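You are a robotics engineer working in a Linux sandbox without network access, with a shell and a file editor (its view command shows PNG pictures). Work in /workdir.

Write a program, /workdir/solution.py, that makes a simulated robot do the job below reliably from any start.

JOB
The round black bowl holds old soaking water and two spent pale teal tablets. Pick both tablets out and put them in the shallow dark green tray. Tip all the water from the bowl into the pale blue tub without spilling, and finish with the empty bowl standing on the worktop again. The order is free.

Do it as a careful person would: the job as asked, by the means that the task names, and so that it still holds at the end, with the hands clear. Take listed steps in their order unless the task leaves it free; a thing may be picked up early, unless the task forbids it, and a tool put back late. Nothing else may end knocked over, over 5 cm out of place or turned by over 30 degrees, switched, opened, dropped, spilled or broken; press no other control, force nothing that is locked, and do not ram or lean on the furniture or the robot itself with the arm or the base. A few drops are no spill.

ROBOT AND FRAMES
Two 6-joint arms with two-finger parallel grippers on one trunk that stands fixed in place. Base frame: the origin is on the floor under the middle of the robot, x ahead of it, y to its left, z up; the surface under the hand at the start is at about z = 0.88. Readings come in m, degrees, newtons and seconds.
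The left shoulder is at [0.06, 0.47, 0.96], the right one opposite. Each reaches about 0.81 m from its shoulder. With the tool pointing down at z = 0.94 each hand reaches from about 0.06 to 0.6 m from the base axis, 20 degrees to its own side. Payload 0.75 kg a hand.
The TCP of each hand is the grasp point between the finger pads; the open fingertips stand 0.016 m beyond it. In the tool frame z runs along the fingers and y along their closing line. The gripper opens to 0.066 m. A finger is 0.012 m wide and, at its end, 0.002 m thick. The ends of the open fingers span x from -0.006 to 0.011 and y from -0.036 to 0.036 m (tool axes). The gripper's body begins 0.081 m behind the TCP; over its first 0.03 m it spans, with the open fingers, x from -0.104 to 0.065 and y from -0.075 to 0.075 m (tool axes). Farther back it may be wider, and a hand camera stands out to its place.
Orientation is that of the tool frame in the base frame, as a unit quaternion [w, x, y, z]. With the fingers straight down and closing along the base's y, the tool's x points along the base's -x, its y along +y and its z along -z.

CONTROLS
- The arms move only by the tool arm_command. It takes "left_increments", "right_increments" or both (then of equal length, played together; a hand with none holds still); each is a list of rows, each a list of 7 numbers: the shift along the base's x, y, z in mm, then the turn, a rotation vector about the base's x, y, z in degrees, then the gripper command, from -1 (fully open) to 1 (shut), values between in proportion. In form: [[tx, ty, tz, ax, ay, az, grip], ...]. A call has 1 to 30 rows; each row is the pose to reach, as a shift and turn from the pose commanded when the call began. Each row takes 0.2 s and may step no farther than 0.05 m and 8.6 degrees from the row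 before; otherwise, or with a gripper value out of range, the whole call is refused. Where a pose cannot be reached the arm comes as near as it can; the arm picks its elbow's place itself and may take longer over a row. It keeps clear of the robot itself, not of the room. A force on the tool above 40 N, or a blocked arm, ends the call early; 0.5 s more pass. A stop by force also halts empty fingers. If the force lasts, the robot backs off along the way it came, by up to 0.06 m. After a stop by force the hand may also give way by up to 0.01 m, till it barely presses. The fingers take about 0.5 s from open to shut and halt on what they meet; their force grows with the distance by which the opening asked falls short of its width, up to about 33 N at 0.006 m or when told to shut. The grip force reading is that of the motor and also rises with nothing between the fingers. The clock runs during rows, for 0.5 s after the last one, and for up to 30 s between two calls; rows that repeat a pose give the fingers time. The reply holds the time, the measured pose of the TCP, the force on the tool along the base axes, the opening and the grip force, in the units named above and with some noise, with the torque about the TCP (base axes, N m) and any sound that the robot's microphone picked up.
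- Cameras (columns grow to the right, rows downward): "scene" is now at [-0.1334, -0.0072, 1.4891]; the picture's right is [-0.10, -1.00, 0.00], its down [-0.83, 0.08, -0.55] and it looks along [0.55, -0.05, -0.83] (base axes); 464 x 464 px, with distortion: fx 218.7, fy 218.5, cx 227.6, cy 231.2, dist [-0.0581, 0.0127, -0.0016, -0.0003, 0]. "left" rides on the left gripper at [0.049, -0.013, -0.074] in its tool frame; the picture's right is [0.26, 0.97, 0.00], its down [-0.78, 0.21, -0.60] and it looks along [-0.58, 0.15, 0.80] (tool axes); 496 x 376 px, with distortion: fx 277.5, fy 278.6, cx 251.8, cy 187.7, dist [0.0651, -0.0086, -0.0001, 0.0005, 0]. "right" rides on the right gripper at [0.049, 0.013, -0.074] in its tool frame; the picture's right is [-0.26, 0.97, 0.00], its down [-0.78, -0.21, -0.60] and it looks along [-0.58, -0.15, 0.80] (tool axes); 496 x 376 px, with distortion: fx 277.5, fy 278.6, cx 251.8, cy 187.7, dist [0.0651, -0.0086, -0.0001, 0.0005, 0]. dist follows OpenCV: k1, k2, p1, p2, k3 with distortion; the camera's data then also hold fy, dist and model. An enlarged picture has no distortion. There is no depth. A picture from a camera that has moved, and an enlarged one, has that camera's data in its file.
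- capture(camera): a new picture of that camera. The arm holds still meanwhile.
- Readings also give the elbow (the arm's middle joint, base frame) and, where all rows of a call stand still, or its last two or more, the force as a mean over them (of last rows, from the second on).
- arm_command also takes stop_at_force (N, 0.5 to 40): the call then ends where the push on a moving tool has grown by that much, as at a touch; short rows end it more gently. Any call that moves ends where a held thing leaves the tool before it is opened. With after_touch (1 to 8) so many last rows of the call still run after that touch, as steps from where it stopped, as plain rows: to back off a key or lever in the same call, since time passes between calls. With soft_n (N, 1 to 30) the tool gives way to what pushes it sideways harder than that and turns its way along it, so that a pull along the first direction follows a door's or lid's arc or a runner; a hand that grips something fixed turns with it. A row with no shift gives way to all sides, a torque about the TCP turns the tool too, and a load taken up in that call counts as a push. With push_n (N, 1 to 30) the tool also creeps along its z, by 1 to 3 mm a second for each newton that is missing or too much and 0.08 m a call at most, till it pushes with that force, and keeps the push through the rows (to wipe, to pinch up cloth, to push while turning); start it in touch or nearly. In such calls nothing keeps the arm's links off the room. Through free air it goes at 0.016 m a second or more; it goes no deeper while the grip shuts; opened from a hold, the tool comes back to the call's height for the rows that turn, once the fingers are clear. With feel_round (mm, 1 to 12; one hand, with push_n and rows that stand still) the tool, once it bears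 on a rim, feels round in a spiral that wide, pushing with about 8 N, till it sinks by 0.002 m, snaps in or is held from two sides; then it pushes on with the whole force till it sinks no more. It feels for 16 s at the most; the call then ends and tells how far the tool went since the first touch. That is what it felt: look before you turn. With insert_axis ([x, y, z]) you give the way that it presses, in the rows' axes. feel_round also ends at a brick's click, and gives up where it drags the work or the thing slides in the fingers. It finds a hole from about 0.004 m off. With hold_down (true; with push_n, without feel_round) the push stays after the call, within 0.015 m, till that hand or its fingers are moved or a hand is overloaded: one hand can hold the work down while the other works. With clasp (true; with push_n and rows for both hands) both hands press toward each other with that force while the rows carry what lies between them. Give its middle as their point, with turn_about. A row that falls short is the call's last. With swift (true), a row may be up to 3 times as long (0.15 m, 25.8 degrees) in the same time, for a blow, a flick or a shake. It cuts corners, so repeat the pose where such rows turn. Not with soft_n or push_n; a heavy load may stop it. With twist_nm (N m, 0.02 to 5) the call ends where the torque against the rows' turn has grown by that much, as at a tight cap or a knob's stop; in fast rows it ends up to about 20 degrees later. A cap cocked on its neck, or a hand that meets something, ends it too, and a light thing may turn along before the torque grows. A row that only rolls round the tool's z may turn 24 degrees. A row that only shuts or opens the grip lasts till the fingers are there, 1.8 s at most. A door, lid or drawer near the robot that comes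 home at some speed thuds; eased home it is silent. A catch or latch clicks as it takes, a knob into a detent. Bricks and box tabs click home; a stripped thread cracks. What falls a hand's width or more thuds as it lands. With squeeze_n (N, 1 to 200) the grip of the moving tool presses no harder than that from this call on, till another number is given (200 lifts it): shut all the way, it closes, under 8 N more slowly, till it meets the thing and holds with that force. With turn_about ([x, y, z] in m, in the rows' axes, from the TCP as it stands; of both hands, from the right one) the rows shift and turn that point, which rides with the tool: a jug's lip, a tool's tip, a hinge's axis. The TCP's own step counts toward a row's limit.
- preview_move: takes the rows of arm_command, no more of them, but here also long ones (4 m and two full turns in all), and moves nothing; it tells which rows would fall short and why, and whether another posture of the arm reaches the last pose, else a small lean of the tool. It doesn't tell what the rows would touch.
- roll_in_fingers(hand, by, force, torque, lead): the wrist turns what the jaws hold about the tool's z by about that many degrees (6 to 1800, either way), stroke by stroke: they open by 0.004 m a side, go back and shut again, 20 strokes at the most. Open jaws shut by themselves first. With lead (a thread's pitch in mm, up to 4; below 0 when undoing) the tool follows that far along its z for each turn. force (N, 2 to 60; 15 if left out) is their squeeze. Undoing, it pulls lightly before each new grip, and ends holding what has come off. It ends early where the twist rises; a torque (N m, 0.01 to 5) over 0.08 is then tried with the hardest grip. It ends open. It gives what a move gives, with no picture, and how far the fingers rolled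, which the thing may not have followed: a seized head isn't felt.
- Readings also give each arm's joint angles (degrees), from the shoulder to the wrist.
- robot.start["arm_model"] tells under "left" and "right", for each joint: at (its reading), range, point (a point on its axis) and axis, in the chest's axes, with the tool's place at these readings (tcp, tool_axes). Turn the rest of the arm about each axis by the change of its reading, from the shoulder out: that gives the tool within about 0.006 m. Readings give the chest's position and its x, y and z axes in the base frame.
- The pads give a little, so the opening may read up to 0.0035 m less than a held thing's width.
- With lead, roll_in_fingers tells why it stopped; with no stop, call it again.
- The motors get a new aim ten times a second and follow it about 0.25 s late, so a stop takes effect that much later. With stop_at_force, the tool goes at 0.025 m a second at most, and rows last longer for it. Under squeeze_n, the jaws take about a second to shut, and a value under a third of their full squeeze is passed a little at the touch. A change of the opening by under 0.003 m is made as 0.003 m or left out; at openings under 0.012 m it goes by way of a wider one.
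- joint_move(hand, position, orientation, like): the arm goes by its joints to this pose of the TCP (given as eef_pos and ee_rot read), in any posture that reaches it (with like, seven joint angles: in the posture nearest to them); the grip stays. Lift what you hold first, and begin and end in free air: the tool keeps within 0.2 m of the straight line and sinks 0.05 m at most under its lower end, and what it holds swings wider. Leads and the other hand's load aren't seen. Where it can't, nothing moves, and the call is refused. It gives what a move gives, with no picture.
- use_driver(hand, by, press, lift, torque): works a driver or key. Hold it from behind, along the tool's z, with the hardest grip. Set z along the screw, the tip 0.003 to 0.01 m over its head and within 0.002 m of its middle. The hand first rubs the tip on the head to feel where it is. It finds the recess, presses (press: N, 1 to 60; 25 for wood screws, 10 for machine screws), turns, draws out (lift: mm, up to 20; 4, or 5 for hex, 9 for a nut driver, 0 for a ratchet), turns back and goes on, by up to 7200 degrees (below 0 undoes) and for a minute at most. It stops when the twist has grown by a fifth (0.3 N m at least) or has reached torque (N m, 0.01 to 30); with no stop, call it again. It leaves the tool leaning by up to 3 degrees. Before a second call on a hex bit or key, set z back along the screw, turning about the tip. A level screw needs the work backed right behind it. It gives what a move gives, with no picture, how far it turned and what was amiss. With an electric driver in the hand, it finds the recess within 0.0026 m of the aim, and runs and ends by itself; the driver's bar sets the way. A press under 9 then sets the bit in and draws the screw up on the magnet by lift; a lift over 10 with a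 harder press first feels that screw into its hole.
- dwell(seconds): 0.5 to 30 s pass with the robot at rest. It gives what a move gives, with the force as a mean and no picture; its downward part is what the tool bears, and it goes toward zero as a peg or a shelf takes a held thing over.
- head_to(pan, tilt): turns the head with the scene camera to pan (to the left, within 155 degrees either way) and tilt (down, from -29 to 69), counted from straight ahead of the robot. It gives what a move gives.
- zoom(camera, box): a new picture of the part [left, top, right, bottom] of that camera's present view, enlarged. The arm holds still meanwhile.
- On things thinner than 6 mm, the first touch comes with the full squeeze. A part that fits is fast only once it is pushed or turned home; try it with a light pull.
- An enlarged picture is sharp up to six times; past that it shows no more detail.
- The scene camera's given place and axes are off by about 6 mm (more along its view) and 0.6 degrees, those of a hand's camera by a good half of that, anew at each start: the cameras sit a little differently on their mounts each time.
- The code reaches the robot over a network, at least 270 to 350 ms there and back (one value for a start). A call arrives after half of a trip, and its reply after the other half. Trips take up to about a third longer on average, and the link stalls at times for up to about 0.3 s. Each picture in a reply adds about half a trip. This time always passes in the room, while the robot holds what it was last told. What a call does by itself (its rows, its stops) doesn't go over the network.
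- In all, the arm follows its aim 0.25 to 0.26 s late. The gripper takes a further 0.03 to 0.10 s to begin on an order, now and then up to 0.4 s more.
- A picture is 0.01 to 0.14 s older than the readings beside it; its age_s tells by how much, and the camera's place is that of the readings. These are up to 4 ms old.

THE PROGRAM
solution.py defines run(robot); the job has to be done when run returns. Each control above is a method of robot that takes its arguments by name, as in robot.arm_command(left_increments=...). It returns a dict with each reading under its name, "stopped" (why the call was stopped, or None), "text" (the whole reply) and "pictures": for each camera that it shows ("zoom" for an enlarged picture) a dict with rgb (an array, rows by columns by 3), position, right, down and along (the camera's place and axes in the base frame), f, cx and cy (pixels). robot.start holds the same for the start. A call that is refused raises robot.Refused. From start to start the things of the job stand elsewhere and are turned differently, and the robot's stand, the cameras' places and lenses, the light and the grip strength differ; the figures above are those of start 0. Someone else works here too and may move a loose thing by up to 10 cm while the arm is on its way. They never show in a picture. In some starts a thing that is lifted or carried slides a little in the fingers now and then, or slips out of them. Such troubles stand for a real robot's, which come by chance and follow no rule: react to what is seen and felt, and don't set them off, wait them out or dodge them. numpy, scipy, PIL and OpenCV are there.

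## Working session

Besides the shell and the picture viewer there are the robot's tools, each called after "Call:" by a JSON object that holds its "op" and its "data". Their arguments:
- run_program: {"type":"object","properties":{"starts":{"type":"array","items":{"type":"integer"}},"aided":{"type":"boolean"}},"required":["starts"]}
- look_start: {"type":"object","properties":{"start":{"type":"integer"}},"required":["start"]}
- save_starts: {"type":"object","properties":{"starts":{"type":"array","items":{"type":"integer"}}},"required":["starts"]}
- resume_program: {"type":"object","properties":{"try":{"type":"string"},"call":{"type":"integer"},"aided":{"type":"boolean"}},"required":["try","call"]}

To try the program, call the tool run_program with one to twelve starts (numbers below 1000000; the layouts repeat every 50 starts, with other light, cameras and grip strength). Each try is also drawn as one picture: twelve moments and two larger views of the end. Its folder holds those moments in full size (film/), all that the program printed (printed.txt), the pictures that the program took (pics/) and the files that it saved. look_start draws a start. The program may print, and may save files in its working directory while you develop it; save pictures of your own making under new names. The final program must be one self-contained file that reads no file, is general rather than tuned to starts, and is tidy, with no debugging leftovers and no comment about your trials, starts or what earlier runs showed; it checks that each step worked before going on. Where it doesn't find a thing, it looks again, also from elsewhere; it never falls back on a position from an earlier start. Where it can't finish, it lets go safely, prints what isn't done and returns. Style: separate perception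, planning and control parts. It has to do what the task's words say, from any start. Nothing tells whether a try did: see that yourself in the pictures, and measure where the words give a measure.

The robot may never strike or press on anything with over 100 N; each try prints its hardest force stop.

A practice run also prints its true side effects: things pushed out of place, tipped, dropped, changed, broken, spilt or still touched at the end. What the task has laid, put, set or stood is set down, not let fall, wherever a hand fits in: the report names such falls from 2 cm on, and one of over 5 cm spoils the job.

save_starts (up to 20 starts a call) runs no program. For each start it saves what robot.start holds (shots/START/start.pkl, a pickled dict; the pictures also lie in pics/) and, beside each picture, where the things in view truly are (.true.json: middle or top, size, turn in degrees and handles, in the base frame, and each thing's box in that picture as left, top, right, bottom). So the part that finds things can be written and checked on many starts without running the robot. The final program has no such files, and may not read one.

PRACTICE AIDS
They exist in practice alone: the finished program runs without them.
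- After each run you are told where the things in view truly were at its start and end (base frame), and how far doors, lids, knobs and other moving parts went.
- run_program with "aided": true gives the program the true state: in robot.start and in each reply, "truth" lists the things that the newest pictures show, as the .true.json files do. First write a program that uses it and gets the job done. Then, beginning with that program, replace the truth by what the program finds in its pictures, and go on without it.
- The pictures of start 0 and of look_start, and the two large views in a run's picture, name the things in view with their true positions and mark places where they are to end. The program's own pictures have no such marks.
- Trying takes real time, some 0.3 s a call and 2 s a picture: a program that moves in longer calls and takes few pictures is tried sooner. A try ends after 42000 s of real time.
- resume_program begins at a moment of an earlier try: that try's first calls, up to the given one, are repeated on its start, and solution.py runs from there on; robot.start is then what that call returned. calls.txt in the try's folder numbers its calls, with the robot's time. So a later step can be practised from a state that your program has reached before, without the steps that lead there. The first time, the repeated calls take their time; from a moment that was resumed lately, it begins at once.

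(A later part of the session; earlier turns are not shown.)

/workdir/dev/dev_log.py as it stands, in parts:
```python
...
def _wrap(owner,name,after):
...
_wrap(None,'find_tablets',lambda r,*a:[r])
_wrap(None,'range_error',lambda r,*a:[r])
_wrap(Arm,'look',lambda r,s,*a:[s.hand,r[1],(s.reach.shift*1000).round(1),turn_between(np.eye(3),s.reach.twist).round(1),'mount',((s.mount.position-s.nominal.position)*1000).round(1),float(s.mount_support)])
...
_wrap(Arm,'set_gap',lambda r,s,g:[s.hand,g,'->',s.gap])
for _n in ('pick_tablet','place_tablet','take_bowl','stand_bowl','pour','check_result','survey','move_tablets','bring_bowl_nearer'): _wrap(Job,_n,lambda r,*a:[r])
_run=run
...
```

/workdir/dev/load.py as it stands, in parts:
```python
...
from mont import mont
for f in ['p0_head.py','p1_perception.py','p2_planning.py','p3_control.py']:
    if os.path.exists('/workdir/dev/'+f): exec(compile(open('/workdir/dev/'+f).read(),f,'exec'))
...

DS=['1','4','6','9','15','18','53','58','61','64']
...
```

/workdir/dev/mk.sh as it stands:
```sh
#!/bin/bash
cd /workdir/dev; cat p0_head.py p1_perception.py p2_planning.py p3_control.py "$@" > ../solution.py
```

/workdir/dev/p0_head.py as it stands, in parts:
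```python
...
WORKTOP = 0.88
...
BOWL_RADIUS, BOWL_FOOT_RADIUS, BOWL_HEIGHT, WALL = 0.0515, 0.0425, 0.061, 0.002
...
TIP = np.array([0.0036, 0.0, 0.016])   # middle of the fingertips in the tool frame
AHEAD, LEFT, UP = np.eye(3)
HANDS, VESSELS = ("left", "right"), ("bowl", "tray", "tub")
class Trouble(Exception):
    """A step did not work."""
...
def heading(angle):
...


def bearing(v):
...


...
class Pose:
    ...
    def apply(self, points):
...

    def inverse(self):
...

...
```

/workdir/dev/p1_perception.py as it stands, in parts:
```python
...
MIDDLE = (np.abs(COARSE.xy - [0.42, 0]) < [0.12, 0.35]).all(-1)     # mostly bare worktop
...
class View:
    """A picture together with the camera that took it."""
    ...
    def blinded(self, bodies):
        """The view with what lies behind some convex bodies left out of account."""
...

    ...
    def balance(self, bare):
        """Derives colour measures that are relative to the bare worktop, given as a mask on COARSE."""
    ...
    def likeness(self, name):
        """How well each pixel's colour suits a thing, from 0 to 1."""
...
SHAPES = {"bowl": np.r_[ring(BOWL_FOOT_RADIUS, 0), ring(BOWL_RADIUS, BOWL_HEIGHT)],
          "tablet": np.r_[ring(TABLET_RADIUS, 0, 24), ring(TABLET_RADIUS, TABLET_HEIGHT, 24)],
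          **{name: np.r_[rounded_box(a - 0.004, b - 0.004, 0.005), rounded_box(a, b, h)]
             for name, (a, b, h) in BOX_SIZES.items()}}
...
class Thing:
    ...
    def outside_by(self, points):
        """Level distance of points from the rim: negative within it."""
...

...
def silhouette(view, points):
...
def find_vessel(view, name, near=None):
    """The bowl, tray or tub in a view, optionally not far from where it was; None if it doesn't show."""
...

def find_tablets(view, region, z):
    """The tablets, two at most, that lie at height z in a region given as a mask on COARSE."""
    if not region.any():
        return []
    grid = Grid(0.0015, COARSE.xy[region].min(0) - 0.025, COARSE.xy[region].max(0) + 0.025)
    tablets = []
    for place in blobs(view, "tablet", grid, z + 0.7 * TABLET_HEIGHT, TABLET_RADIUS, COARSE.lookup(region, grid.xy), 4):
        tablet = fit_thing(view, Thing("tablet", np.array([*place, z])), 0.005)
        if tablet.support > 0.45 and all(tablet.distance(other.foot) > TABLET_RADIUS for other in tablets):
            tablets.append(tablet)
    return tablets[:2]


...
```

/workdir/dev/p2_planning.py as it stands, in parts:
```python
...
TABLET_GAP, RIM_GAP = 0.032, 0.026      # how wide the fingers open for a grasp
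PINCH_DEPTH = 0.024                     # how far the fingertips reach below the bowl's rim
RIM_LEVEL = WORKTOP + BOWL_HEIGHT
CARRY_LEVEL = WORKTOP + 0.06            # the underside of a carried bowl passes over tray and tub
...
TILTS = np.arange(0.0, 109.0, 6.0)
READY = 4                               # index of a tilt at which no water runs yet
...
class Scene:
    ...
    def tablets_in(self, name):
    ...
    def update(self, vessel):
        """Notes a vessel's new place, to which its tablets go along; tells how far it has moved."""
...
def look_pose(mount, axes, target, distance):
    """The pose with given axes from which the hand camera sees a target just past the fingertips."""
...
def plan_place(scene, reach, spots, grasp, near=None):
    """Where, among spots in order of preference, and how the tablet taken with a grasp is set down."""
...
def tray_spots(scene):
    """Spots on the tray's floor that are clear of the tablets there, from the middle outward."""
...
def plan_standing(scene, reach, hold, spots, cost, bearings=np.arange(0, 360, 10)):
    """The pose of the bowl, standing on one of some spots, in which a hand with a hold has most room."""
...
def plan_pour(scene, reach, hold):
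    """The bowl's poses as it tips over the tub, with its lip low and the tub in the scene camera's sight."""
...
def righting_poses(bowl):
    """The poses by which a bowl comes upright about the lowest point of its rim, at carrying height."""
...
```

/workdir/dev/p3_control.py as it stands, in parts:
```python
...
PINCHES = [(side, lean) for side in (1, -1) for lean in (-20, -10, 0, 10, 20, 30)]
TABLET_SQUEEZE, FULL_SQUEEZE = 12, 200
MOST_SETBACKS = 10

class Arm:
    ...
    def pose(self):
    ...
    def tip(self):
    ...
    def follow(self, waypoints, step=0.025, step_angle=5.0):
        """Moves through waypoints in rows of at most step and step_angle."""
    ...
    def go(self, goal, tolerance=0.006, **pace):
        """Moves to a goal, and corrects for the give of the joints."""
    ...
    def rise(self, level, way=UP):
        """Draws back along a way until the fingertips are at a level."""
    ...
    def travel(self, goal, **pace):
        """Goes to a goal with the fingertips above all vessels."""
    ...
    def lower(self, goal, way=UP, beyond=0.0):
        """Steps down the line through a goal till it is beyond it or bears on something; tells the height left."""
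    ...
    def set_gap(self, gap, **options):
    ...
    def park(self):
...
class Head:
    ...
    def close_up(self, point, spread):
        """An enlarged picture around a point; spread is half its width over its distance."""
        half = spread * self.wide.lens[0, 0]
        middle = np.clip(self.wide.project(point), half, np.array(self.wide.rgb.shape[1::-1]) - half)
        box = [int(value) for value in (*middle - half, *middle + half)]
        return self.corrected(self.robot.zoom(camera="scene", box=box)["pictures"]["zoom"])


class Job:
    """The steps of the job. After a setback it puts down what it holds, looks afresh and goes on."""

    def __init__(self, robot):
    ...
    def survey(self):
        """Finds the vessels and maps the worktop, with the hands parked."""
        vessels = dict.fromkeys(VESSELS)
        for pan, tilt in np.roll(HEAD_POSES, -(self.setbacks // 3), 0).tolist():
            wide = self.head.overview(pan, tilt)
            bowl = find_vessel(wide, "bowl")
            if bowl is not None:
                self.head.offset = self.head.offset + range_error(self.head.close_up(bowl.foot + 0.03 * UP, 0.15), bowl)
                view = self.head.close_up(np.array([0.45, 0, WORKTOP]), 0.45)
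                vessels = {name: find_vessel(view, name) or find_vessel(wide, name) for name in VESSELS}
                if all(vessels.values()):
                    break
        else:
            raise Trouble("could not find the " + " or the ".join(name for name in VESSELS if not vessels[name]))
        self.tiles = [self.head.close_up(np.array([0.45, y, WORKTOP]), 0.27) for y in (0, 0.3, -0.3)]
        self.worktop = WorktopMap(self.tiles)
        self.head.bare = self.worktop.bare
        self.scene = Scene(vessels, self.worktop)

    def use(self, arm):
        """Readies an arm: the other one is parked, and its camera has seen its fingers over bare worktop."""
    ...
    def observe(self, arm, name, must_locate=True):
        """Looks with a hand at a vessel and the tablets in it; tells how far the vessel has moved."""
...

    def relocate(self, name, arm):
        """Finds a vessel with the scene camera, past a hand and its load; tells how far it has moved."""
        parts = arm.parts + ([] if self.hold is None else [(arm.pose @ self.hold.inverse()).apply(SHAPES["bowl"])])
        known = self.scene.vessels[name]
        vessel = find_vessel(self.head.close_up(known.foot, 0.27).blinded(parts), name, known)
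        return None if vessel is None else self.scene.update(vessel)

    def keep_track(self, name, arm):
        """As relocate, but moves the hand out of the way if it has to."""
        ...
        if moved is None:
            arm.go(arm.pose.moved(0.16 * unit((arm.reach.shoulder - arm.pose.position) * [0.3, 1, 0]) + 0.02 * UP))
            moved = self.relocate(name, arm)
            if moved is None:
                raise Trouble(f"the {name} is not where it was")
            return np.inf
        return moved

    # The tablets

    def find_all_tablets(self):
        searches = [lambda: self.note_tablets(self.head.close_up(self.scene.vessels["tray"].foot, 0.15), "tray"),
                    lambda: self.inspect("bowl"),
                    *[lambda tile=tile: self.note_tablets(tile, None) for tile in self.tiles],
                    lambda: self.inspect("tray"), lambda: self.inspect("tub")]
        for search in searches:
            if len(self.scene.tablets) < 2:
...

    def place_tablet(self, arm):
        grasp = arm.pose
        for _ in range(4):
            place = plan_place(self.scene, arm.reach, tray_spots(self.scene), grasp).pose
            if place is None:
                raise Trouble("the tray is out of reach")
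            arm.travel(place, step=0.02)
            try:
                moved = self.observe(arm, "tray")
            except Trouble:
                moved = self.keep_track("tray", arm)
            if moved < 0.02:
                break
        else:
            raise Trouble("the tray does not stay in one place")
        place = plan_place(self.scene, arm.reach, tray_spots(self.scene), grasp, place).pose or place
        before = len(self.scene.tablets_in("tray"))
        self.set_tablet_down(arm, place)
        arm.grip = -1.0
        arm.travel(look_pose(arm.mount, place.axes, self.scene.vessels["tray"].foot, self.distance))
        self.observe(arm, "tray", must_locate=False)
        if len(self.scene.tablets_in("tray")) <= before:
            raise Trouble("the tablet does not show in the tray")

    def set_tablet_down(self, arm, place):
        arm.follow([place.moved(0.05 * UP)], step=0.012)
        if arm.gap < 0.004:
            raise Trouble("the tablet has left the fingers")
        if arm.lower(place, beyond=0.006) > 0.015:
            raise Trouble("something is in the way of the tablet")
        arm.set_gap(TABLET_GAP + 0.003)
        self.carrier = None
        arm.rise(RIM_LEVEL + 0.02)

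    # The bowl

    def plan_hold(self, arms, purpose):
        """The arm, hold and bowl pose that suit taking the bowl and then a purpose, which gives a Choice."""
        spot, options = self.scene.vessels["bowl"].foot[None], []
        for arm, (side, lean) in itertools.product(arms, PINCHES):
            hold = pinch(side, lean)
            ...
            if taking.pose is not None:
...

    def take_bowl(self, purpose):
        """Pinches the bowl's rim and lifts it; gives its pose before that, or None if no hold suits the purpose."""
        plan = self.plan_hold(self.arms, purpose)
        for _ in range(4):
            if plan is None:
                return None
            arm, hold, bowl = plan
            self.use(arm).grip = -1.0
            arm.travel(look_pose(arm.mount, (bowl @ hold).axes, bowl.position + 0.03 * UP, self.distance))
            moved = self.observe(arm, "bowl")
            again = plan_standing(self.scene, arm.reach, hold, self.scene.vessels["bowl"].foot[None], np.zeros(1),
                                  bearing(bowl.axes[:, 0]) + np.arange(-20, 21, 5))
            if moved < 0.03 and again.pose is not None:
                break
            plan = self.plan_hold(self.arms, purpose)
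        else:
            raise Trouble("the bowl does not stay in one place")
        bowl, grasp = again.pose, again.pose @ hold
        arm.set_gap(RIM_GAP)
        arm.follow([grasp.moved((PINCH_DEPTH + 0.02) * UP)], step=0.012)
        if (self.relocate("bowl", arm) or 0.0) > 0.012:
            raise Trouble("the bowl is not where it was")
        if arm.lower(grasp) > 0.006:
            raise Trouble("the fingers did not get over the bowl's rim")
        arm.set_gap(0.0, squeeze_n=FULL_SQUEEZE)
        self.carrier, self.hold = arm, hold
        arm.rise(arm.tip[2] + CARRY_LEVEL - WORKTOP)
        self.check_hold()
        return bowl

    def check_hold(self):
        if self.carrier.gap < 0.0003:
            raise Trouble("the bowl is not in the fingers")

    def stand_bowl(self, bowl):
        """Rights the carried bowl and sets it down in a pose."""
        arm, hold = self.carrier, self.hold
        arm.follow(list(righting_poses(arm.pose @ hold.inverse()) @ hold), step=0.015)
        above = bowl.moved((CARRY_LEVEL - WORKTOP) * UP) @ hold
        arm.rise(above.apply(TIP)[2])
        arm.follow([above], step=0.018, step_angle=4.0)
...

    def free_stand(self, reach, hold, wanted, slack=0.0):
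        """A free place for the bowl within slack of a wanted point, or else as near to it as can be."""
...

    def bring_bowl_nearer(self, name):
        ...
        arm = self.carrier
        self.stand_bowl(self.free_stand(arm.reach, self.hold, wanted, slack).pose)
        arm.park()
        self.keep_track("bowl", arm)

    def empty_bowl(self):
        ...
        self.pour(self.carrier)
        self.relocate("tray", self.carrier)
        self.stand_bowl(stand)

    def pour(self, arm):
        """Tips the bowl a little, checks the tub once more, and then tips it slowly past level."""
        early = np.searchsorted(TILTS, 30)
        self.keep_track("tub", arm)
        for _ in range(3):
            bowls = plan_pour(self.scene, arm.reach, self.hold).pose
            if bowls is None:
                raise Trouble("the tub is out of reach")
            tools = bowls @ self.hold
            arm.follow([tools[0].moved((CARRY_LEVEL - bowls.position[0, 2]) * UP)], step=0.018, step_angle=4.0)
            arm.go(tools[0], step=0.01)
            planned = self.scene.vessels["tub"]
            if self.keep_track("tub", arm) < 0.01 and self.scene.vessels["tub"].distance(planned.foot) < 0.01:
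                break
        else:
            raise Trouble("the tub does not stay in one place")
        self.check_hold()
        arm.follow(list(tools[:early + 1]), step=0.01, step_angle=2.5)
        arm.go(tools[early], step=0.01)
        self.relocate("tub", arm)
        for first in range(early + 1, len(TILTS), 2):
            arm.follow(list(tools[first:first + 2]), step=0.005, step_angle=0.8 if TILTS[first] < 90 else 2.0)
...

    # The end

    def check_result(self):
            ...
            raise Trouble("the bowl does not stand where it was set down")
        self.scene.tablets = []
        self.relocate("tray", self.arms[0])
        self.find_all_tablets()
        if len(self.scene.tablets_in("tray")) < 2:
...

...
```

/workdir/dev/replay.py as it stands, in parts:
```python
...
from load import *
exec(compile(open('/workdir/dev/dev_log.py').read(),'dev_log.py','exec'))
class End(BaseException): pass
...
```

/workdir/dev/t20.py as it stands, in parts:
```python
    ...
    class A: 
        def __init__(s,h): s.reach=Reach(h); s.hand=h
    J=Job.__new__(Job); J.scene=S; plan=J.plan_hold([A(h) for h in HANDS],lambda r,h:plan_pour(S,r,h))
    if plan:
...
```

View /workdir/dev/v.png

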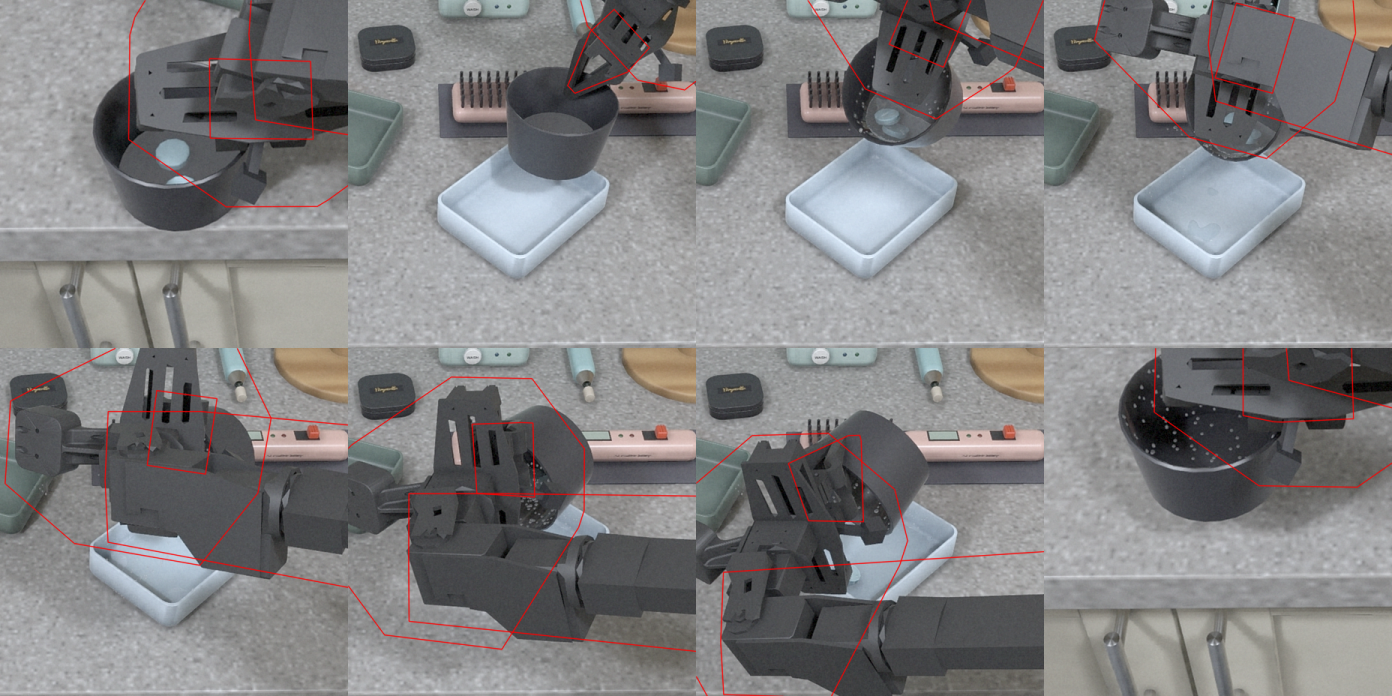

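```bash
cd /workdir/dev; python - <<'E'
s=open('p1_perception.py').read()
s=s.replace('''def find_tablets(view''','''def has_left(view, vessel):
    """Whether bare worktop shows where a vessel is thought to stand."""
    inside = ndimage.binary_erosion(silhouette(view, vessel.points), iterations=3)
    bare = ndimage.binary_opening((view.likeness("worktop") > view.likeness(vessel.name)) & inside & view.open, iterations=2)
    return bare.sum() > 0.03 * inside.sum()


def find_tablets(view''')
open('p1_perception.py','w').write(s)

s=open('p3_control.py').read()
def cut(a,b,new):
    global s
    i=s.index(a); j=s.index(b,i); s=s[:i]+new+s[j:]
cut("    def relocate(self, name, arm):","    # The tablets",'''    def anything_moved(self):
        """Follows the vessels with the scene camera, past the arms and what they carry."""
        parts = [part for arm in self.arms for part in arm.parts]
        if self.hold is not None:
            parts.append(self.carried_bowl.apply(SHAPES["bowl"]))
        view, moved = self.head.work_area().blinded(parts), False
        for name, known in list(self.scene.vessels.items()):
            if (name != "bowl" or self.hold is None) and has_left(view, known):
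                vessel = find_vessel(view, name, known)
                if vessel is None:
                    raise Trouble(f"the {name} is not where it was")
                moved |= self.scene.update(vessel) > 0.008
        return moved

''')
s=s.replace('''                view = self.head.close_up(np.array([0.45, 0, WORKTOP]), 0.45)
''','''                view = self.head.work_area()
''')
s=s.replace('''["pictures"]["zoom"])

''','''["pictures"]["zoom"])

    def work_area(self):
        return self.close_up(np.array([0.45, 0.02, WORKTOP]), 0.45)

''')
cut("    def place_tablet(self, arm):","    # The bowl",'''    def place_tablet(self, arm):
        grasp = arm.pose
        for _ in range(4):
            place = plan_place(self.scene, arm.reach, tray_spots(self.scene), grasp).pose
            if place is None:
                raise Trouble("the tray is out of reach")
            arm.travel(look_pose(arm.mount, place.axes, self.scene.vessels["tray"].foot, self.distance), step=0.02)
            try:
                moved = self.observe(arm, "tray") > 0.02
            except Trouble:
                moved = self.anything_moved()
            if not moved:
                place = plan_place(self.scene, arm.reach, tray_spots(self.scene), grasp, place).pose or place
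                arm.travel(place, step=0.02)
                if not self.anything_moved():
                    break
        else:
            raise Trouble("the tray does not stay in one place")
        before = len(self.scene.tablets_in("tray"))
        self.set_tablet_down(arm, place)
        arm.grip = -1.0
        arm.travel(look_pose(arm.mount, place.axes, self.scene.vessels["tray"].foot, self.distance))
        self.observe(arm, "tray", must_locate=False)
        if len(self.scene.tablets_in("tray")) <= before:
            raise Trouble("the tablet does not show in the tray")

    def set_tablet_down(self, arm, place):
        arm.follow([place.moved(0.04 * UP)], step=0.012)
        if arm.gap < 0.004:
            raise Trouble("the tablet has left the fingers")
        if arm.lower(place, beyond=0.006) > 0.015:
            raise Trouble("something is in the way of the tablet")
        arm.set_gap(TABLET_GAP + 0.003)
        self.carrier = None
        arm.rise(RIM_LEVEL + 0.02)

''')
cut("    def take_bowl(self, purpose):","    def free_stand(",'''    def take_bowl(self, purpose):
        """Pinches the bowl's rim and lifts it; gives its pose before that, or None if no hold suits the purpose."""
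        for _ in range(4):
            plan = self.plan_hold(purpose)
            if plan is None:
                return None
            arm, hold, bowl = plan
            self.use(arm).grip = -1.0
            arm.travel(look_pose(arm.mount, (bowl @ hold).axes, bowl.position + 0.03 * UP, self.distance))
            moved = self.observe(arm, "bowl")
            bowl = plan_standing(self.scene, arm.reach, hold, self.scene.vessels["bowl"].foot[None], np.zeros(1),
                                 bearing(bowl.axes[:, 0]) + np.arange(-20, 21, 5)).pose
            if moved < 0.03 and bowl is not None:
                arm.set_gap(RIM_GAP)
                arm.follow([(bowl @ hold).moved((PINCH_DEPTH + 0.02) * UP)], step=0.012)
                if not self.anything_moved():
                    break
        else:
            raise Trouble("the bowl does not stay in one place")
        if arm.lower(bowl @ hold) > 0.006:
            raise Trouble("the fingers did not get over the bowl's rim")
        arm.set_gap(0.0, squeeze_n=FULL_SQUEEZE)
        self.carrier, self.hold = arm, hold
        arm.rise(arm.tip[2] + CARRY_LEVEL - WORKTOP)
        self.check_hold()
        return bowl

    @property
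    def carried_bowl(self):
        return self.carrier.pose @ self.hold.inverse()

    def check_hold(self):
        if self.carrier.gap < 0.0003:
            raise Trouble("the bowl is not in the fingers")

    def carry_bowl(self, bowl):
        """Rights the carried bowl and takes it to carrying height over an upright pose."""
        arm, above = self.carrier, bowl.moved((CARRY_LEVEL - bowl.position[2]) * UP) @ self.hold
        arm.follow(list(righting_poses(self.carried_bowl) @ self.hold), step=0.015)
        arm.rise(above.apply(TIP)[2])
        arm.follow([above], step=0.018, step_angle=4.0)
        self.check_hold()

    def stand_bowl(self, bowl):
        """Sets the carried bowl down in a pose, or nearby if that place is taken."""
        arm, hold = self.carrier, self.hold
        self.carry_bowl(bowl)
        self.anything_moved()
        if any(self.scene.vessels[name].outside_by(bowl.position) < BOWL_RADIUS + 0.004 for name in ("tray", "tub")):
            bowl = self.free_stand(arm.reach, hold, bowl.position).pose
            if bowl is None:
                raise Trouble("there is no free place for the bowl")
            self.carry_bowl(bowl)
        arm.follow([(bowl @ hold).moved(0.03 * UP)], step=0.01)
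        if arm.lower(bowl @ hold, beyond=0.012) > 0.022:
            raise Trouble("something is in the way of the bowl")
        arm.set_gap(RIM_GAP)
        self.carrier = self.hold = None
        self.scene.update(Thing("bowl", bowl.position))
        arm.rise(RIM_LEVEL + 0.035)

''')
s=s.replace("def plan_hold(self, arms, purpose):","def plan_hold(self, purpose):").replace("itertools.product(arms, PINCHES)","itertools.product(self.arms, PINCHES)")
s=s.replace('''        arm.park()
        self.keep_track("bowl", arm)
''','''        arm.park()
        self.anything_moved()
''')
s=s.replace('''        self.relocate("tray", self.carrier)
        self.stand_bowl(stand)''','''        self.stand_bowl(stand)''')
cut("    def pour(self, arm):","    # The end",'''    def pour(self, arm):
        """Tips the bowl a little, checks the tub once more, and then tips it slowly past level."""
        for _ in range(4):
            bowls = plan_pour(self.scene, arm.reach, self.hold).pose
            if bowls is None:
                raise Trouble("the tub is out of reach")
            tools = bowls @ self.hold
            self.carry_bowl(bowls[0])
            arm.follow(list(tools[:READY + 1]), step=0.01, step_angle=2.5)
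            arm.go(tools[READY], step=0.01)
            if not self.anything_moved():
                break
        else:
            raise Trouble("the tub does not stay in one place")
        for first in range(READY + 1, len(TILTS), 2):
            self.check_hold()
            arm.follow(list(tools[first:first + 2]), step=0.005, step_angle=0.8 if TILTS[first] < 90 else 2.0)
        self.robot.dwell(seconds=3)
        self.poured = True

''')
s=s.replace('''        self.scene.tablets = []
        self.relocate("tray", self.arms[0])
''','''        self.scene.tablets = []
        self.anything_moved()
''')
s=s.replace("MOST_SETBACKS = 10","MOST_SETBACKS = 3")
open('p3_control.py','w').write(s)
s=open('t20.py').read()
s=s.replace("J.scene=S; plan=J.plan_hold([A(h) for h in HANDS],","J.scene=S; J.arms=[A(h) for h in HANDS]; plan=J.plan_hold(")
open('t20.py','w').write(s)
s=open('dev_log.py').read()
s=s.replace("'move_tablets','bring_bowl_nearer')","'move_tablets','bring_bowl_nearer','anything_moved')")
s=s.replace("_wrap(None,'range_error'","_wrap(None,'has_left',lambda r,v,t:[t.name,bool(r)])\n_wrap(None,'range_error'")
open('dev_log.py','w').write(s)
E
cat > t26.py <<'E'
from load import *
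for f in DS:
    L=pickle.load(open(f'../runs/005_start{f}/log.pkl','rb'))
    v=View(L['all']).balance(MIDDLE); V=[find_vessel(v,n) for n in VESSELS]
    print(f,[[int(has_left(v,Thing(t.name,t.foot+d*heading(a),t.yaw))) for d,a in ((0,0),(.006,0),(.01,0),(.01,90),(.015,180),(.02,0),(.02,270))] for t in V])
E
python t26.py; ./mk.sh dev_log.py
```

```text
1 [[0, 0, 0, 1, 1, 1, 1], [0, 0, 0, 0, 0, 1, 1], [0, 0, 0, 0, 1, 0, 1]]
4 [[0, 0, 0, 1, 1, 1, 1], [0, 0, 0, 0, 0, 0, 1], [0, 0, 0, 0, 0, 0, 1]]
6 [[0, 0, 0, 1, 1, 1, 1], [0, 0, 0, 0, 0, 1, 1], [0, 0, 0, 0, 0, 0, 1]]
9 [[0, 0, 0, 1, 1, 1, 1], [0, 0, 0, 0, 0, 1, 1], [0, 0, 0, 0, 1, 1, 1]]
15 [[0, 0, 0, 1, 1, 1, 1], [0, 0, 0, 0, 1, 1, 1], [0, 0, 0, 0, 1, 1, 1]]
18 [[0, 0, 0, 1, 1, 1, 1], [0, 0, 0, 0, 0, 1, 1], [0, 0, 0, 0, 1, 1, 1]]
53 [[0, 0, 1, 1, 1, 1, 1], [1, 1, 1, 0, 1, 1, 1], [0, 0, 0, 0, 1, 1, 1]]
58 [[0, 0, 0, 1, 1, 1, 1], [0, 0, 0, 0, 1, 1, 1], [0, 0, 0, 0, 1, 1, 1]]
61 [[0, 0, 0, 1, 1, 1, 1], [0, 0, 0, 0, 0, 0, 1], [0, 0, 0, 0, 1, 1, 1]]
64 [[0, 0, 0, 1, 1, 1, 1], [0, 0, 0, 0, 0, 0, 1], [0, 0, 0, 1, 1, 1, 1]]
```

```bash
cd /workdir/dev; python - <<'E'
s=open('p1_perception.py').read()
s=s.replace("vessel.points), iterations=3)\n    bare","vessel.points), iterations=2)\n    bare").replace("& inside & view.open, iterations=2)","& inside & view.open)").replace("bare.sum() > 0.03 * inside.sum()","bare.sum() > 0.015 * inside.sum()")
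open('p1_perception.py','w').write(s)
E
python t26.py; ./mk.sh dev_log.py; nproc
```

```text
1 [[0, 0, 1, 1, 1, 1, 1], [0, 0, 0, 1, 1, 1, 1], [0, 0, 0, 0, 1, 1, 1]]
4 [[0, 0, 1, 1, 1, 1, 1], [0, 0, 0, 1, 1, 1, 1], [0, 0, 0, 1, 1, 1, 1]]
6 [[0, 1, 1, 1, 1, 1, 1], [0, 1, 1, 1, 1, 1, 1], [0, 0, 0, 1, 1, 0, 1]]
9 [[0, 1, 1, 1, 1, 1, 1], [0, 0, 1, 1, 1, 1, 1], [0, 0, 1, 1, 1, 1, 1]]
15 [[0, 1, 1, 1, 1, 1, 1], [0, 0, 1, 1, 1, 1, 1], [0, 0, 1, 1, 1, 1, 1]]
18 [[0, 1, 1, 1, 1, 1, 1], [0, 0, 0, 1, 1, 1, 1], [1, 1, 1, 1, 1, 1, 1]]
53 [[0, 1, 1, 1, 1, 1, 1], [1, 1, 1, 1, 1, 1, 1], [0, 0, 1, 1, 1, 1, 1]]
58 [[0, 1, 1, 1, 1, 1, 1], [0, 0, 1, 1, 1, 1, 1], [0, 0, 0, 1, 1, 1, 1]]
61 [[0, 0, 1, 1, 1, 1, 1], [0, 0, 0, 1, 1, 1, 1], [0, 0, 0, 1, 1, 1, 1]]
64 [[0, 1, 1, 1, 1, 1, 1], [0, 0, 0, 1, 1, 1, 1], [0, 0, 1, 1, 1, 1, 1]]
2
```

Call:
{"op": "run_program", "data": {"starts": [0,1,2,3,4,6], "aided": true}}

```text
start 0: the program ran to its end; ended at 360 s after 207 calls; force stops 0; side effects: none; picture: runs/012_start0/film.png
truly, at the start (base frame, m): cleaning tablet middle [0.317, 0.102, 0.888], turned -173.0 degrees; spent battery tray middle [0.547, 0.082, 0.895], turned 158.0 degrees; cleaning tablet middle [0.349, 0.106, 0.888], turned -173.0 degrees; tint bowl middle [0.333, 0.104, 0.91], turned -173.0 degrees; detergent tablet tub middle [0.44, -0.108, 0.897], turned -45.0 degrees; brush cup middle [0.448, -0.53, 0.928], turned 0.0 degrees; powder brush middle [0.42, -0.65, 0.888], turned 0.0 degrees; powder brush middle [0.42, -0.685, 0.888], turned 0.0 degrees; comb middle [0.583, -0.45, 0.883], turned -90.0 degrees; press-on nail holder middle [0.578, 0.28, 0.894], turned -90.0 degrees
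truly, at the end (base frame, m): cleaning tablet middle [0.514, 0.078, 0.887], turned -59.0 degrees; spent battery tray middle [0.534, 0.082, 0.895], turned 158.0 degrees; cleaning tablet middle [0.546, 0.084, 0.887], turned -15.0 degrees; tint bowl middle [0.337, 0.117, 0.91], turned -177.0 degrees; detergent tablet tub middle [0.44, -0.108, 0.897], turned -45.0 degrees; brush cup middle [0.448, -0.53, 0.928], turned 0.0 degrees; powder brush middle [0.42, -0.65, 0.888], turned 0.0 degrees; powder brush middle [0.42, -0.685, 0.888], turned 0.0 degrees; nail polish cap middle [0.596, 0.615, 0.936], turned -63.0 degrees; comb middle [0.583, -0.45, 0.883], turned -90.0 degrees; nail lamp middle [0.623, 0.46, 0.922], turned -90.0 degrees; nail polish bottle middle [0.596, 0.615, 0.905], turned -63.0 degrees; nail polish cap middle [0.608, 0.66, 0.936], turned -72.0 degrees; press-on nail holder middle [0.578, 0.28, 0.894], turned -90.0 degrees
truly, parts that move: nail lamp start button slides from 0 (shut) to 3 (open) mm: -0 at the start, -0 to -0 on the way, -0 at the end; heated hair brush switch slides from 0 (shut) to 13 (open) mm: -0 at the start, -0 to -0 on the way, -0 at the end; powder compact lid turns from 0 (shut) to 125 (open) degrees: -0 at the start, -0 to -0 on the way, -0 at the end; right vanity bench cupboard door turns from 0 (shut) to 94 (open) degrees: 0 at the start, 0 to 0 on the way, 0 at the end; make-up mirror head turns from 0 (shut) to 30 (open) degrees: 0 at the start, 0 to 0 on the way, 0 at the end; scrub disc turns from 0 (shut) to 360 (open) degrees: -0 at the start, -0 to -0 on the way, -0 at the end; brush washer start button slides from 0 (shut) to 3 (open) mm: -0 at the start, -0 to -0 on the way, -0 at the end; make-up mirror switch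 slides from 0 (shut) to 13 (open) mm: 0 at the start, 0 to 0 on the way, 0 at the end
Setback: the fingers missed the tablet
Done.

start 1: the program ran to its end; ended at 332 s after 175 calls; force stops 0; side effects: none; picture: runs/012_start1/film.png
truly, at the start (base frame, m): cleaning tablet middle [0.337, 0.067, 0.888], turned -14.0 degrees; spent battery tray middle [0.482, 0.038, 0.895], turned 150.0 degrees; cleaning tablet middle [0.305, 0.075, 0.888], turned -14.0 degrees; tint bowl middle [0.321, 0.071, 0.91], turned -14.0 degrees; detergent tablet tub middle [0.338, -0.185, 0.897], turned -133.0 degrees; brush cup middle [0.398, -0.58, 0.928], turned 0.0 degrees; press-on nail holder middle [0.528, 0.23, 0.894], turned -90.0 degrees; powder brush middle [0.37, -0.7, 0.888], turned 0.0 degrees; nail lamp start button middle [0.543, 0.365, 0.968], slid to -0.0 (shut 0.0, open 0.003); comb middle [0.533, -0.5, 0.883], turned -90.0 degrees; powder brush middle [0.37, -0.735, 0.888], turned 0.0 degrees; press-on nail holder middle [0.583, 0.23, 0.894], turned -90.0 degrees; nail lamp middle [0.573, 0.41, 0.922], turned -90.0 degrees; wig stand middle [0.728, -0.4, 1.048], turned -90.0 degrees; heat mat middle [0.548, -0.23, 0.881], turned -90.0 degrees; heated hair brush middle [0.548, -0.23, 0.901], turned -90.0 degrees
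truly, at the end (base frame, m): cleaning tablet middle [0.488, 0.047, 0.887], turned -33.0 degrees; spent battery tray middle [0.486, 0.049, 0.895], turned 151.0 degrees; cleaning tablet middle [0.501, 0.013, 0.887], turned 121.0 degrees; tint bowl middle [0.314, 0.084, 0.91], turned -11.0 degrees; detergent tablet tub middle [0.338, -0.185, 0.897], turned -133.0 degrees; brush cup middle [0.398, -0.58, 0.928], turned 0.0 degrees; nail lamp start button middle [0.543, 0.365, 0.968], slid to -0.0 (shut 0.0, open 0.003); powder brush middle [0.37, -0.7, 0.888], turned 0.0 degrees; nail polish cap middle [0.546, 0.565, 0.936], turned -63.0 degrees; comb middle [0.533, -0.5, 0.883], turned -90.0 degrees; powder brush middle [0.37, -0.735, 0.888], turned 0.0 degrees; nail polish cap middle [0.558, 0.61, 0.936], turned -72.0 degrees; nail lamp middle [0.573, 0.41, 0.922], turned -90.0 degrees; nail polish bottle middle [0.546, 0.565, 0.905], turned -63.0 degrees; nail polish cap middle [0.546, 0.655, 0.936], turned -81.0 degrees; nail polish bottle middle [0.558, 0.61, 0.905], turned -72.0 degrees
truly, parts that move: nail lamp start button slides from 0 (shut) to 3 (open) mm: -0 at the start, -0 to -0 on the way, -0 at the end; heated hair brush switch slides from 0 (shut) to 13 (open) mm: -0 at the start, -0 to -0 on the way, -0 at the end; wax warmer dial turns from 0 (shut) to 240 (open) degrees: 0 at the start, 0 to 0 on the way, 0 at the end; powder compact lid turns from 0 (shut) to 125 (open) degrees: -0 at the start, -0 to -0 on the way, -0 at the end; make-up mirror switch slides from 0 (shut) to 13 (open) mm: 0 at the start, 0 to 0 on the way, 0 at the end; brush washer start button slides from 0 (shut) to 3 (open) mm: -0 at the start, -0 to -0 on the way, -0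 at the end; make-up mirror head turns from 0 (shut) to 30 (open) degrees: 0 at the start, 0 to 0 on the way, 0 at the end; felt bit turns from 0 (shut) to 360 (open) degrees: -0 at the start, -0 to -0 on the way, -0 at the end
Done.

start 2: the program ran to its end; ended at 296 s after 167 calls; force stops 0; side effects: none; picture: runs/012_start2/film.png
truly, at the start (base frame, m): cleaning tablet middle [0.357, 0.131, 0.888], turned -24.0 degrees; spent battery tray middle [0.514, 0.119, 0.895], turned -67.0 degrees; cleaning tablet middle [0.327, 0.145, 0.888], turned -25.0 degrees; tint bowl middle [0.342, 0.138, 0.91], turned -24.0 degrees; detergent tablet tub middle [0.388, -0.134, 0.897], turned 1.0 degrees; brush cup middle [0.448, -0.53, 0.928], turned 0.0 degrees; powder brush middle [0.42, -0.65, 0.888], turned 0.0 degrees; powder brush middle [0.42, -0.685, 0.888], turned 0.0 degrees; comb middle [0.583, -0.45, 0.883], turned -90.0 degrees; press-on nail holder middle [0.578, 0.28, 0.894], turned -90.0 degrees; nail lamp start button middle [0.593, 0.415, 0.968], slid to -0.0 (shut 0.0, open 0.003)
truly, at the end (base frame, m): cleaning tablet middle [0.47, 0.119, 0.887], turned 25.0 degrees; spent battery tray middle [0.504, 0.122, 0.895], turned -67.0 degrees; cleaning tablet middle [0.51, 0.121, 0.887], turned 115.0 degrees; tint bowl middle [0.337, 0.141, 0.91], turned -25.0 degrees; detergent tablet tub middle [0.388, -0.134, 0.897], turned 1.0 degrees; brush cup middle [0.448, -0.53, 0.928], turned 0.0 degrees; powder brush middle [0.42, -0.65, 0.888], turned 0.0 degrees; nail lamp start button middle [0.593, 0.415, 0.968], slid to -0.0 (shut 0.0, open 0.003); powder brush middle [0.42, -0.685, 0.888], turned 0.0 degrees; nail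 polish cap middle [0.596, 0.615, 0.936], turned -63.0 degrees; nail lamp middle [0.623, 0.46, 0.922], turned -90.0 degrees; comb middle [0.583, -0.45, 0.883], turned -90.0 degrees; nail polish bottle middle [0.596, 0.615, 0.905], turned -63.0 degrees; press-on nail holder middle [0.578, 0.28, 0.894], turned -90.0 degrees; nail polish cap middle [0.608, 0.66, 0.936], turned -72.0 degrees; heated hair brush switch middle [0.598, -0.271, 0.916], slid to -0.0 (shut 0.0, open 0.013)
truly, parts that move: nail lamp start button slides from 0 (shut) to 3 (open) mm: -0 at the start, -0 to -0 on the way, -0 at the end; heated hair brush switch slides from 0 (shut) to 13 (open) mm: -0 at the start, -0 to -0 on the way, -0 at the end; powder compact lid turns from 0 (shut) to 125 (open) degrees: -0 at the start, -0 to -0 on the way, -0 at the end; make-up mirror switch slides from 0 (shut) to 13 (open) mm: 0 at the start, 0 to 0 on the way, 0 at the end; make-up mirror head turns from 0 (shut) to 30 (open) degrees: 0 at the start, 0 to 0 on the way, 0 at the end; brush washer start button slides from 0 (shut) to 3 (open) mm: -0 at the start, -0 to -0 on the way, -0 at the end
Setback: the left camera did not see enough of the worktop
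Setback: the tablet does not show in the tray
Setback: the tablet does not show in the tray
Not done: putting both tablets in the tray; emptying the bowl into the tub and standing it back

start 3: the program ran to its end; ended at 327 s after 194 calls; force stops 0; side effects: something was spilt; picture: runs/012_start3/film.png
truly, at the start (base frame, m): cleaning tablet middle [0.303, 0.084, 0.888], turned 86.0 degrees; spent battery tray middle [0.472, 0.053, 0.895], turned -86.0 degrees; cleaning tablet middle [0.301, 0.052, 0.888], turned 86.0 degrees; tint bowl middle [0.302, 0.068, 0.91], turned 86.0 degrees; detergent tablet tub middle [0.375, -0.116, 0.897], turned -110.0 degrees; nail lamp start button middle [0.543, 0.365, 0.968], slid to -0.0 (shut 0.0, open 0.003); press-on nail holder middle [0.528, 0.23, 0.894], turned -90.0 degrees; press-on nail holder middle [0.583, 0.23, 0.894], turned -90.0 degrees; heated hair brush middle [0.548, -0.23, 0.901], turned -90.0 degrees; heat mat middle [0.548, -0.23, 0.881], turned -90.0 degrees; nail lamp middle [0.573, 0.41, 0.922], turned -90.0 degrees; heated hair brush switch middle [0.548, -0.321, 0.916], slid to -0.0 (shut 0.0, open 0.013)
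truly, at the end (base frame, m): cleaning tablet middle [0.446, 0.035, 0.887], turned 64.0 degrees; spent battery tray middle [0.463, 0.056, 0.895], turned -86.0 degrees; cleaning tablet middle [0.467, 0.057, 0.887], turned 100.0 degrees; tint bowl middle [0.291, 0.081, 0.91], turned 85.0 degrees; detergent tablet tub middle [0.375, -0.116, 0.897], turned -110.0 degrees; brush cup middle [0.398, -0.58, 0.928], turned 0.0 degrees; nail lamp start button middle [0.543, 0.365, 0.968], slid to -0.0 (shut 0.0, open 0.003); nail polish cap middle [0.546, 0.565, 0.936], turned -63.0 degrees; nail lamp middle [0.573, 0.41, 0.922], turned -90.0 degrees; nail polish cap middle [0.558, 0.61, 0.936], turned -72.0 degrees; nail polish bottle middle [0.546, 0.565, 0.905], turned -63.0 degrees; powder brush middle [0.37, -0.7, 0.888], turned 0.0 degrees; comb middle [0.533, -0.5, 0.883], turned -90.0 degrees; nail polish cap middle [0.546, 0.655, 0.936], turned -81.0 degrees; nail polish bottle middle [0.558, 0.61, 0.905], turned -72.0 degrees; powder brush middle [0.37, -0.735, 0.888], turned 0.0 degrees
truly, parts that move: nail lamp start button slides from 0 (shut) to 3 (open) mm: -0 at the start, -0 to -0 on the way, -0 at the end; heated hair brush switch slides from 0 (shut) to 13 (open) mm: -0 at the start, -0 to -0 on the way, -0 at the end; powder compact lid turns from 0 (shut) to 125 (open) degrees: -0 at the start, -0 to -0 on the way, -0 at the end; make-up mirror switch slides from 0 (shut) to 13 (open) mm: 0 at the start, 0 to 0 on the way, 0 at the end; make-up mirror head turns from 0 (shut) to 30 (open) degrees: 0 at the start, 0 to 0 on the way, 0 at the end; brush washer start button slides from 0 (shut) to 3 (open) mm: -0 at the start, -0 to -0 on the way, -0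 at the end; wax warmer dial turns from 0 (shut) to 240 (open) degrees: 0 at the start, 0 to 0 on the way, 0 at the end; felt bit turns from 0 (shut) to 360 (open) degrees: -0 at the start, -0 to -0 on the way, -0 at the end
Setback: the tray is not where it was
Done.

start 4: the program ran to its end; ended at 346 s after 201 calls; force stops 0; side effects: none; picture: runs/012_start4/film.png
truly, at the start (base frame, m): cleaning tablet middle [0.382, 0.163, 0.888], turned -155.0 degrees; spent battery tray middle [0.639, 0.063, 0.895], turned 175.0 degrees; cleaning tablet middle [0.41, 0.177, 0.888], turned -155.0 degrees; tint bowl middle [0.396, 0.17, 0.91], turned -155.0 degrees; detergent tablet tub middle [0.489, -0.125, 0.897], turned -136.0 degrees; brush cup middle [0.498, -0.58, 0.928], turned 0.0 degrees; powder brush middle [0.47, -0.7, 0.888], turned 0.0 degrees; powder brush middle [0.47, -0.735, 0.888], turned 0.0 degrees; comb middle [0.633, -0.5, 0.883], turned -90.0 degrees; nail lamp start button middle [0.643, 0.365, 0.968], slid to -0.0 (shut 0.0, open 0.003); press-on nail holder middle [0.628, 0.23, 0.894], turned -90.0 degrees; heated hair brush switch middle [0.648, -0.321, 0.916], slid to -0.0 (shut 0.0, open 0.013)
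truly, at the end (base frame, m): cleaning tablet middle [0.62, 0.097, 0.887], turned 156.0 degrees; spent battery tray middle [0.627, 0.079, 0.895], turned 176.0 degrees; cleaning tablet middle [0.64, 0.07, 0.887], turned 154.0 degrees; tint bowl middle [0.404, 0.015, 0.91], turned -38.0 degrees; detergent tablet tub middle [0.489, -0.125, 0.897], turned -136.0 degrees; brush cup middle [0.498, -0.58, 0.928], turned 0.0 degrees; powder brush middle [0.47, -0.7, 0.888], turned 0.0 degrees; powder brush middle [0.47, -0.735, 0.888], turned 0.0 degrees; nail polish cap middle [0.646, 0.565, 0.936], turned -63.0 degrees; comb middle [0.633, -0.5, 0.883], turned -90.0 degrees
truly, parts that move: nail lamp start button slides from 0 (shut) to 3 (open) mm: -0 at the start, -0 to -0 on the way, -0 at the end; heated hair brush switch slides from 0 (shut) to 13 (open) mm: -0 at the start, -0 to -0 on the way, -0 at the end; powder compact lid turns from 0 (shut) to 125 (open) degrees: -0 at the start, -0 to -0 on the way, -0 at the end; make-up mirror switch slides from 0 (shut) to 13 (open) mm: 0 at the start, 0 to 0 on the way, 0 at the end; left vanity bench cupboard door turns from 0 (shut) to 94 (open) degrees: 0 at the start, 0 to 0 on the way, 0 at the end; make-up mirror head turns from 0 (shut) to 30 (open) degrees: 0 at the start, 0 to 0 on the way, 0 at the end; scrub disc turns from 0 (shut) to 360 (open) degrees: -0 at the start, -0 to -0 on the way, -0 at the end; brush washer start button slides from 0 (shut) to 3 (open) mm: -0 at the start, -0 to -0 on the way, -0 at the end
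Setback: the tablets did not get into the tray
Setback: the bowl is not where it was
Setback: the bowl is not where it was
Not done: putting both tablets in the tray; emptying the bowl into the tub and standing it back

start 6: the program ran to its end; ended at 350 s after 189 calls; force stops 0; side effects: none; picture: runs/012_start6/film.png
truly, at the start (base frame, m): cleaning tablet middle [0.365, -0.023, 0.888], turned 20.0 degrees; spent battery tray middle [0.436, 0.137, 0.895], turned -145.0 degrees; cleaning tablet middle [0.335, -0.035, 0.888], turned 20.0 degrees; tint bowl middle [0.35, -0.029, 0.91], turned 20.0 degrees; detergent tablet tub middle [0.455, -0.208, 0.897], turned -174.0 degrees; press-on nail holder middle [0.578, 0.18, 0.894], turned -90.0 degrees; nail lamp start button middle [0.593, 0.315, 0.968], slid to -0.0 (shut 0.0, open 0.003); heated hair brush middle [0.598, -0.28, 0.901], turned -90.0 degrees
truly, at the end (base frame, m): cleaning tablet middle [0.427, 0.124, 0.887], turned 44.0 degrees; spent battery tray middle [0.424, 0.122, 0.895], turned -143.0 degrees; cleaning tablet middle [0.424, 0.095, 0.887], turned 44.0 degrees; tint bowl middle [0.346, -0.034, 0.91], turned 24.0 degrees; detergent tablet tub middle [0.455, -0.208, 0.897], turned -174.0 degrees; brush cup middle [0.448, -0.63, 0.928], turned 0.0 degrees; nail polish cap middle [0.596, 0.515, 0.936], turned -63.0 degrees; nail lamp start button middle [0.593, 0.315, 0.968], slid to -0.0 (shut 0.0, open 0.003); nail polish cap middle [0.608, 0.56, 0.936], turned -72.0 degrees; nail polish cap middle [0.596, 0.605, 0.936], turned -81.0 degrees; powder brush middle [0.42, -0.75, 0.888], turned 0.0 degrees; nail polish bottle middle [0.596, 0.515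, 0.905], turned -63.0 degrees; heated hair brush switch middle [0.598, -0.371, 0.916], slid to -0.0 (shut 0.0, open 0.013); comb middle [0.583, -0.55, 0.883], turned -90.0 degrees; clip tray middle [0.418, 0.75, 0.892], turned -90.0 degrees; hair clip jaw middle [0.414, 0.755, 0.888], turned to -0.0 degrees (shut 0.0, open 20.0)
truly, parts that move: nail lamp start button slides from 0 (shut) to 3 (open) mm: -0 at the start, -0 to -0 on the way, -0 at the end; heated hair brush switch slides from 0 (shut) to 13 (open) mm: -0 at the start, -0 to -0 on the way, -0 at the end; hair clip jaw turns from 0 (shut) to 20 (open) degrees: -0 at the start, -0 to -0 on the way, -0 at the end; felt bit turns from 0 (shut) to 360 (open) degrees: -0 at the start, -0 to -0 on the way, -0 at the end; powder compact lid turns from 0 (shut) to 125 (open) degrees: -0 at the start, -0 to -0 on the way, -0 at the end; make-up mirror switch slides from 0 (shut) to 13 (open) mm: 0 at the start, 0 to 0 on the way, 0 at the end; wax warmer dial turns from 0 (shut) to 240 (open) degrees: 0 at the start, 0 to 0 on the way, 0 at the end; brush washer start button slides from 0 (shut) to 3 (open) mm: -0 at the start, -0 to -0 on the way, -0 at the end
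Setback: the bowl is not where it was
Done.
```

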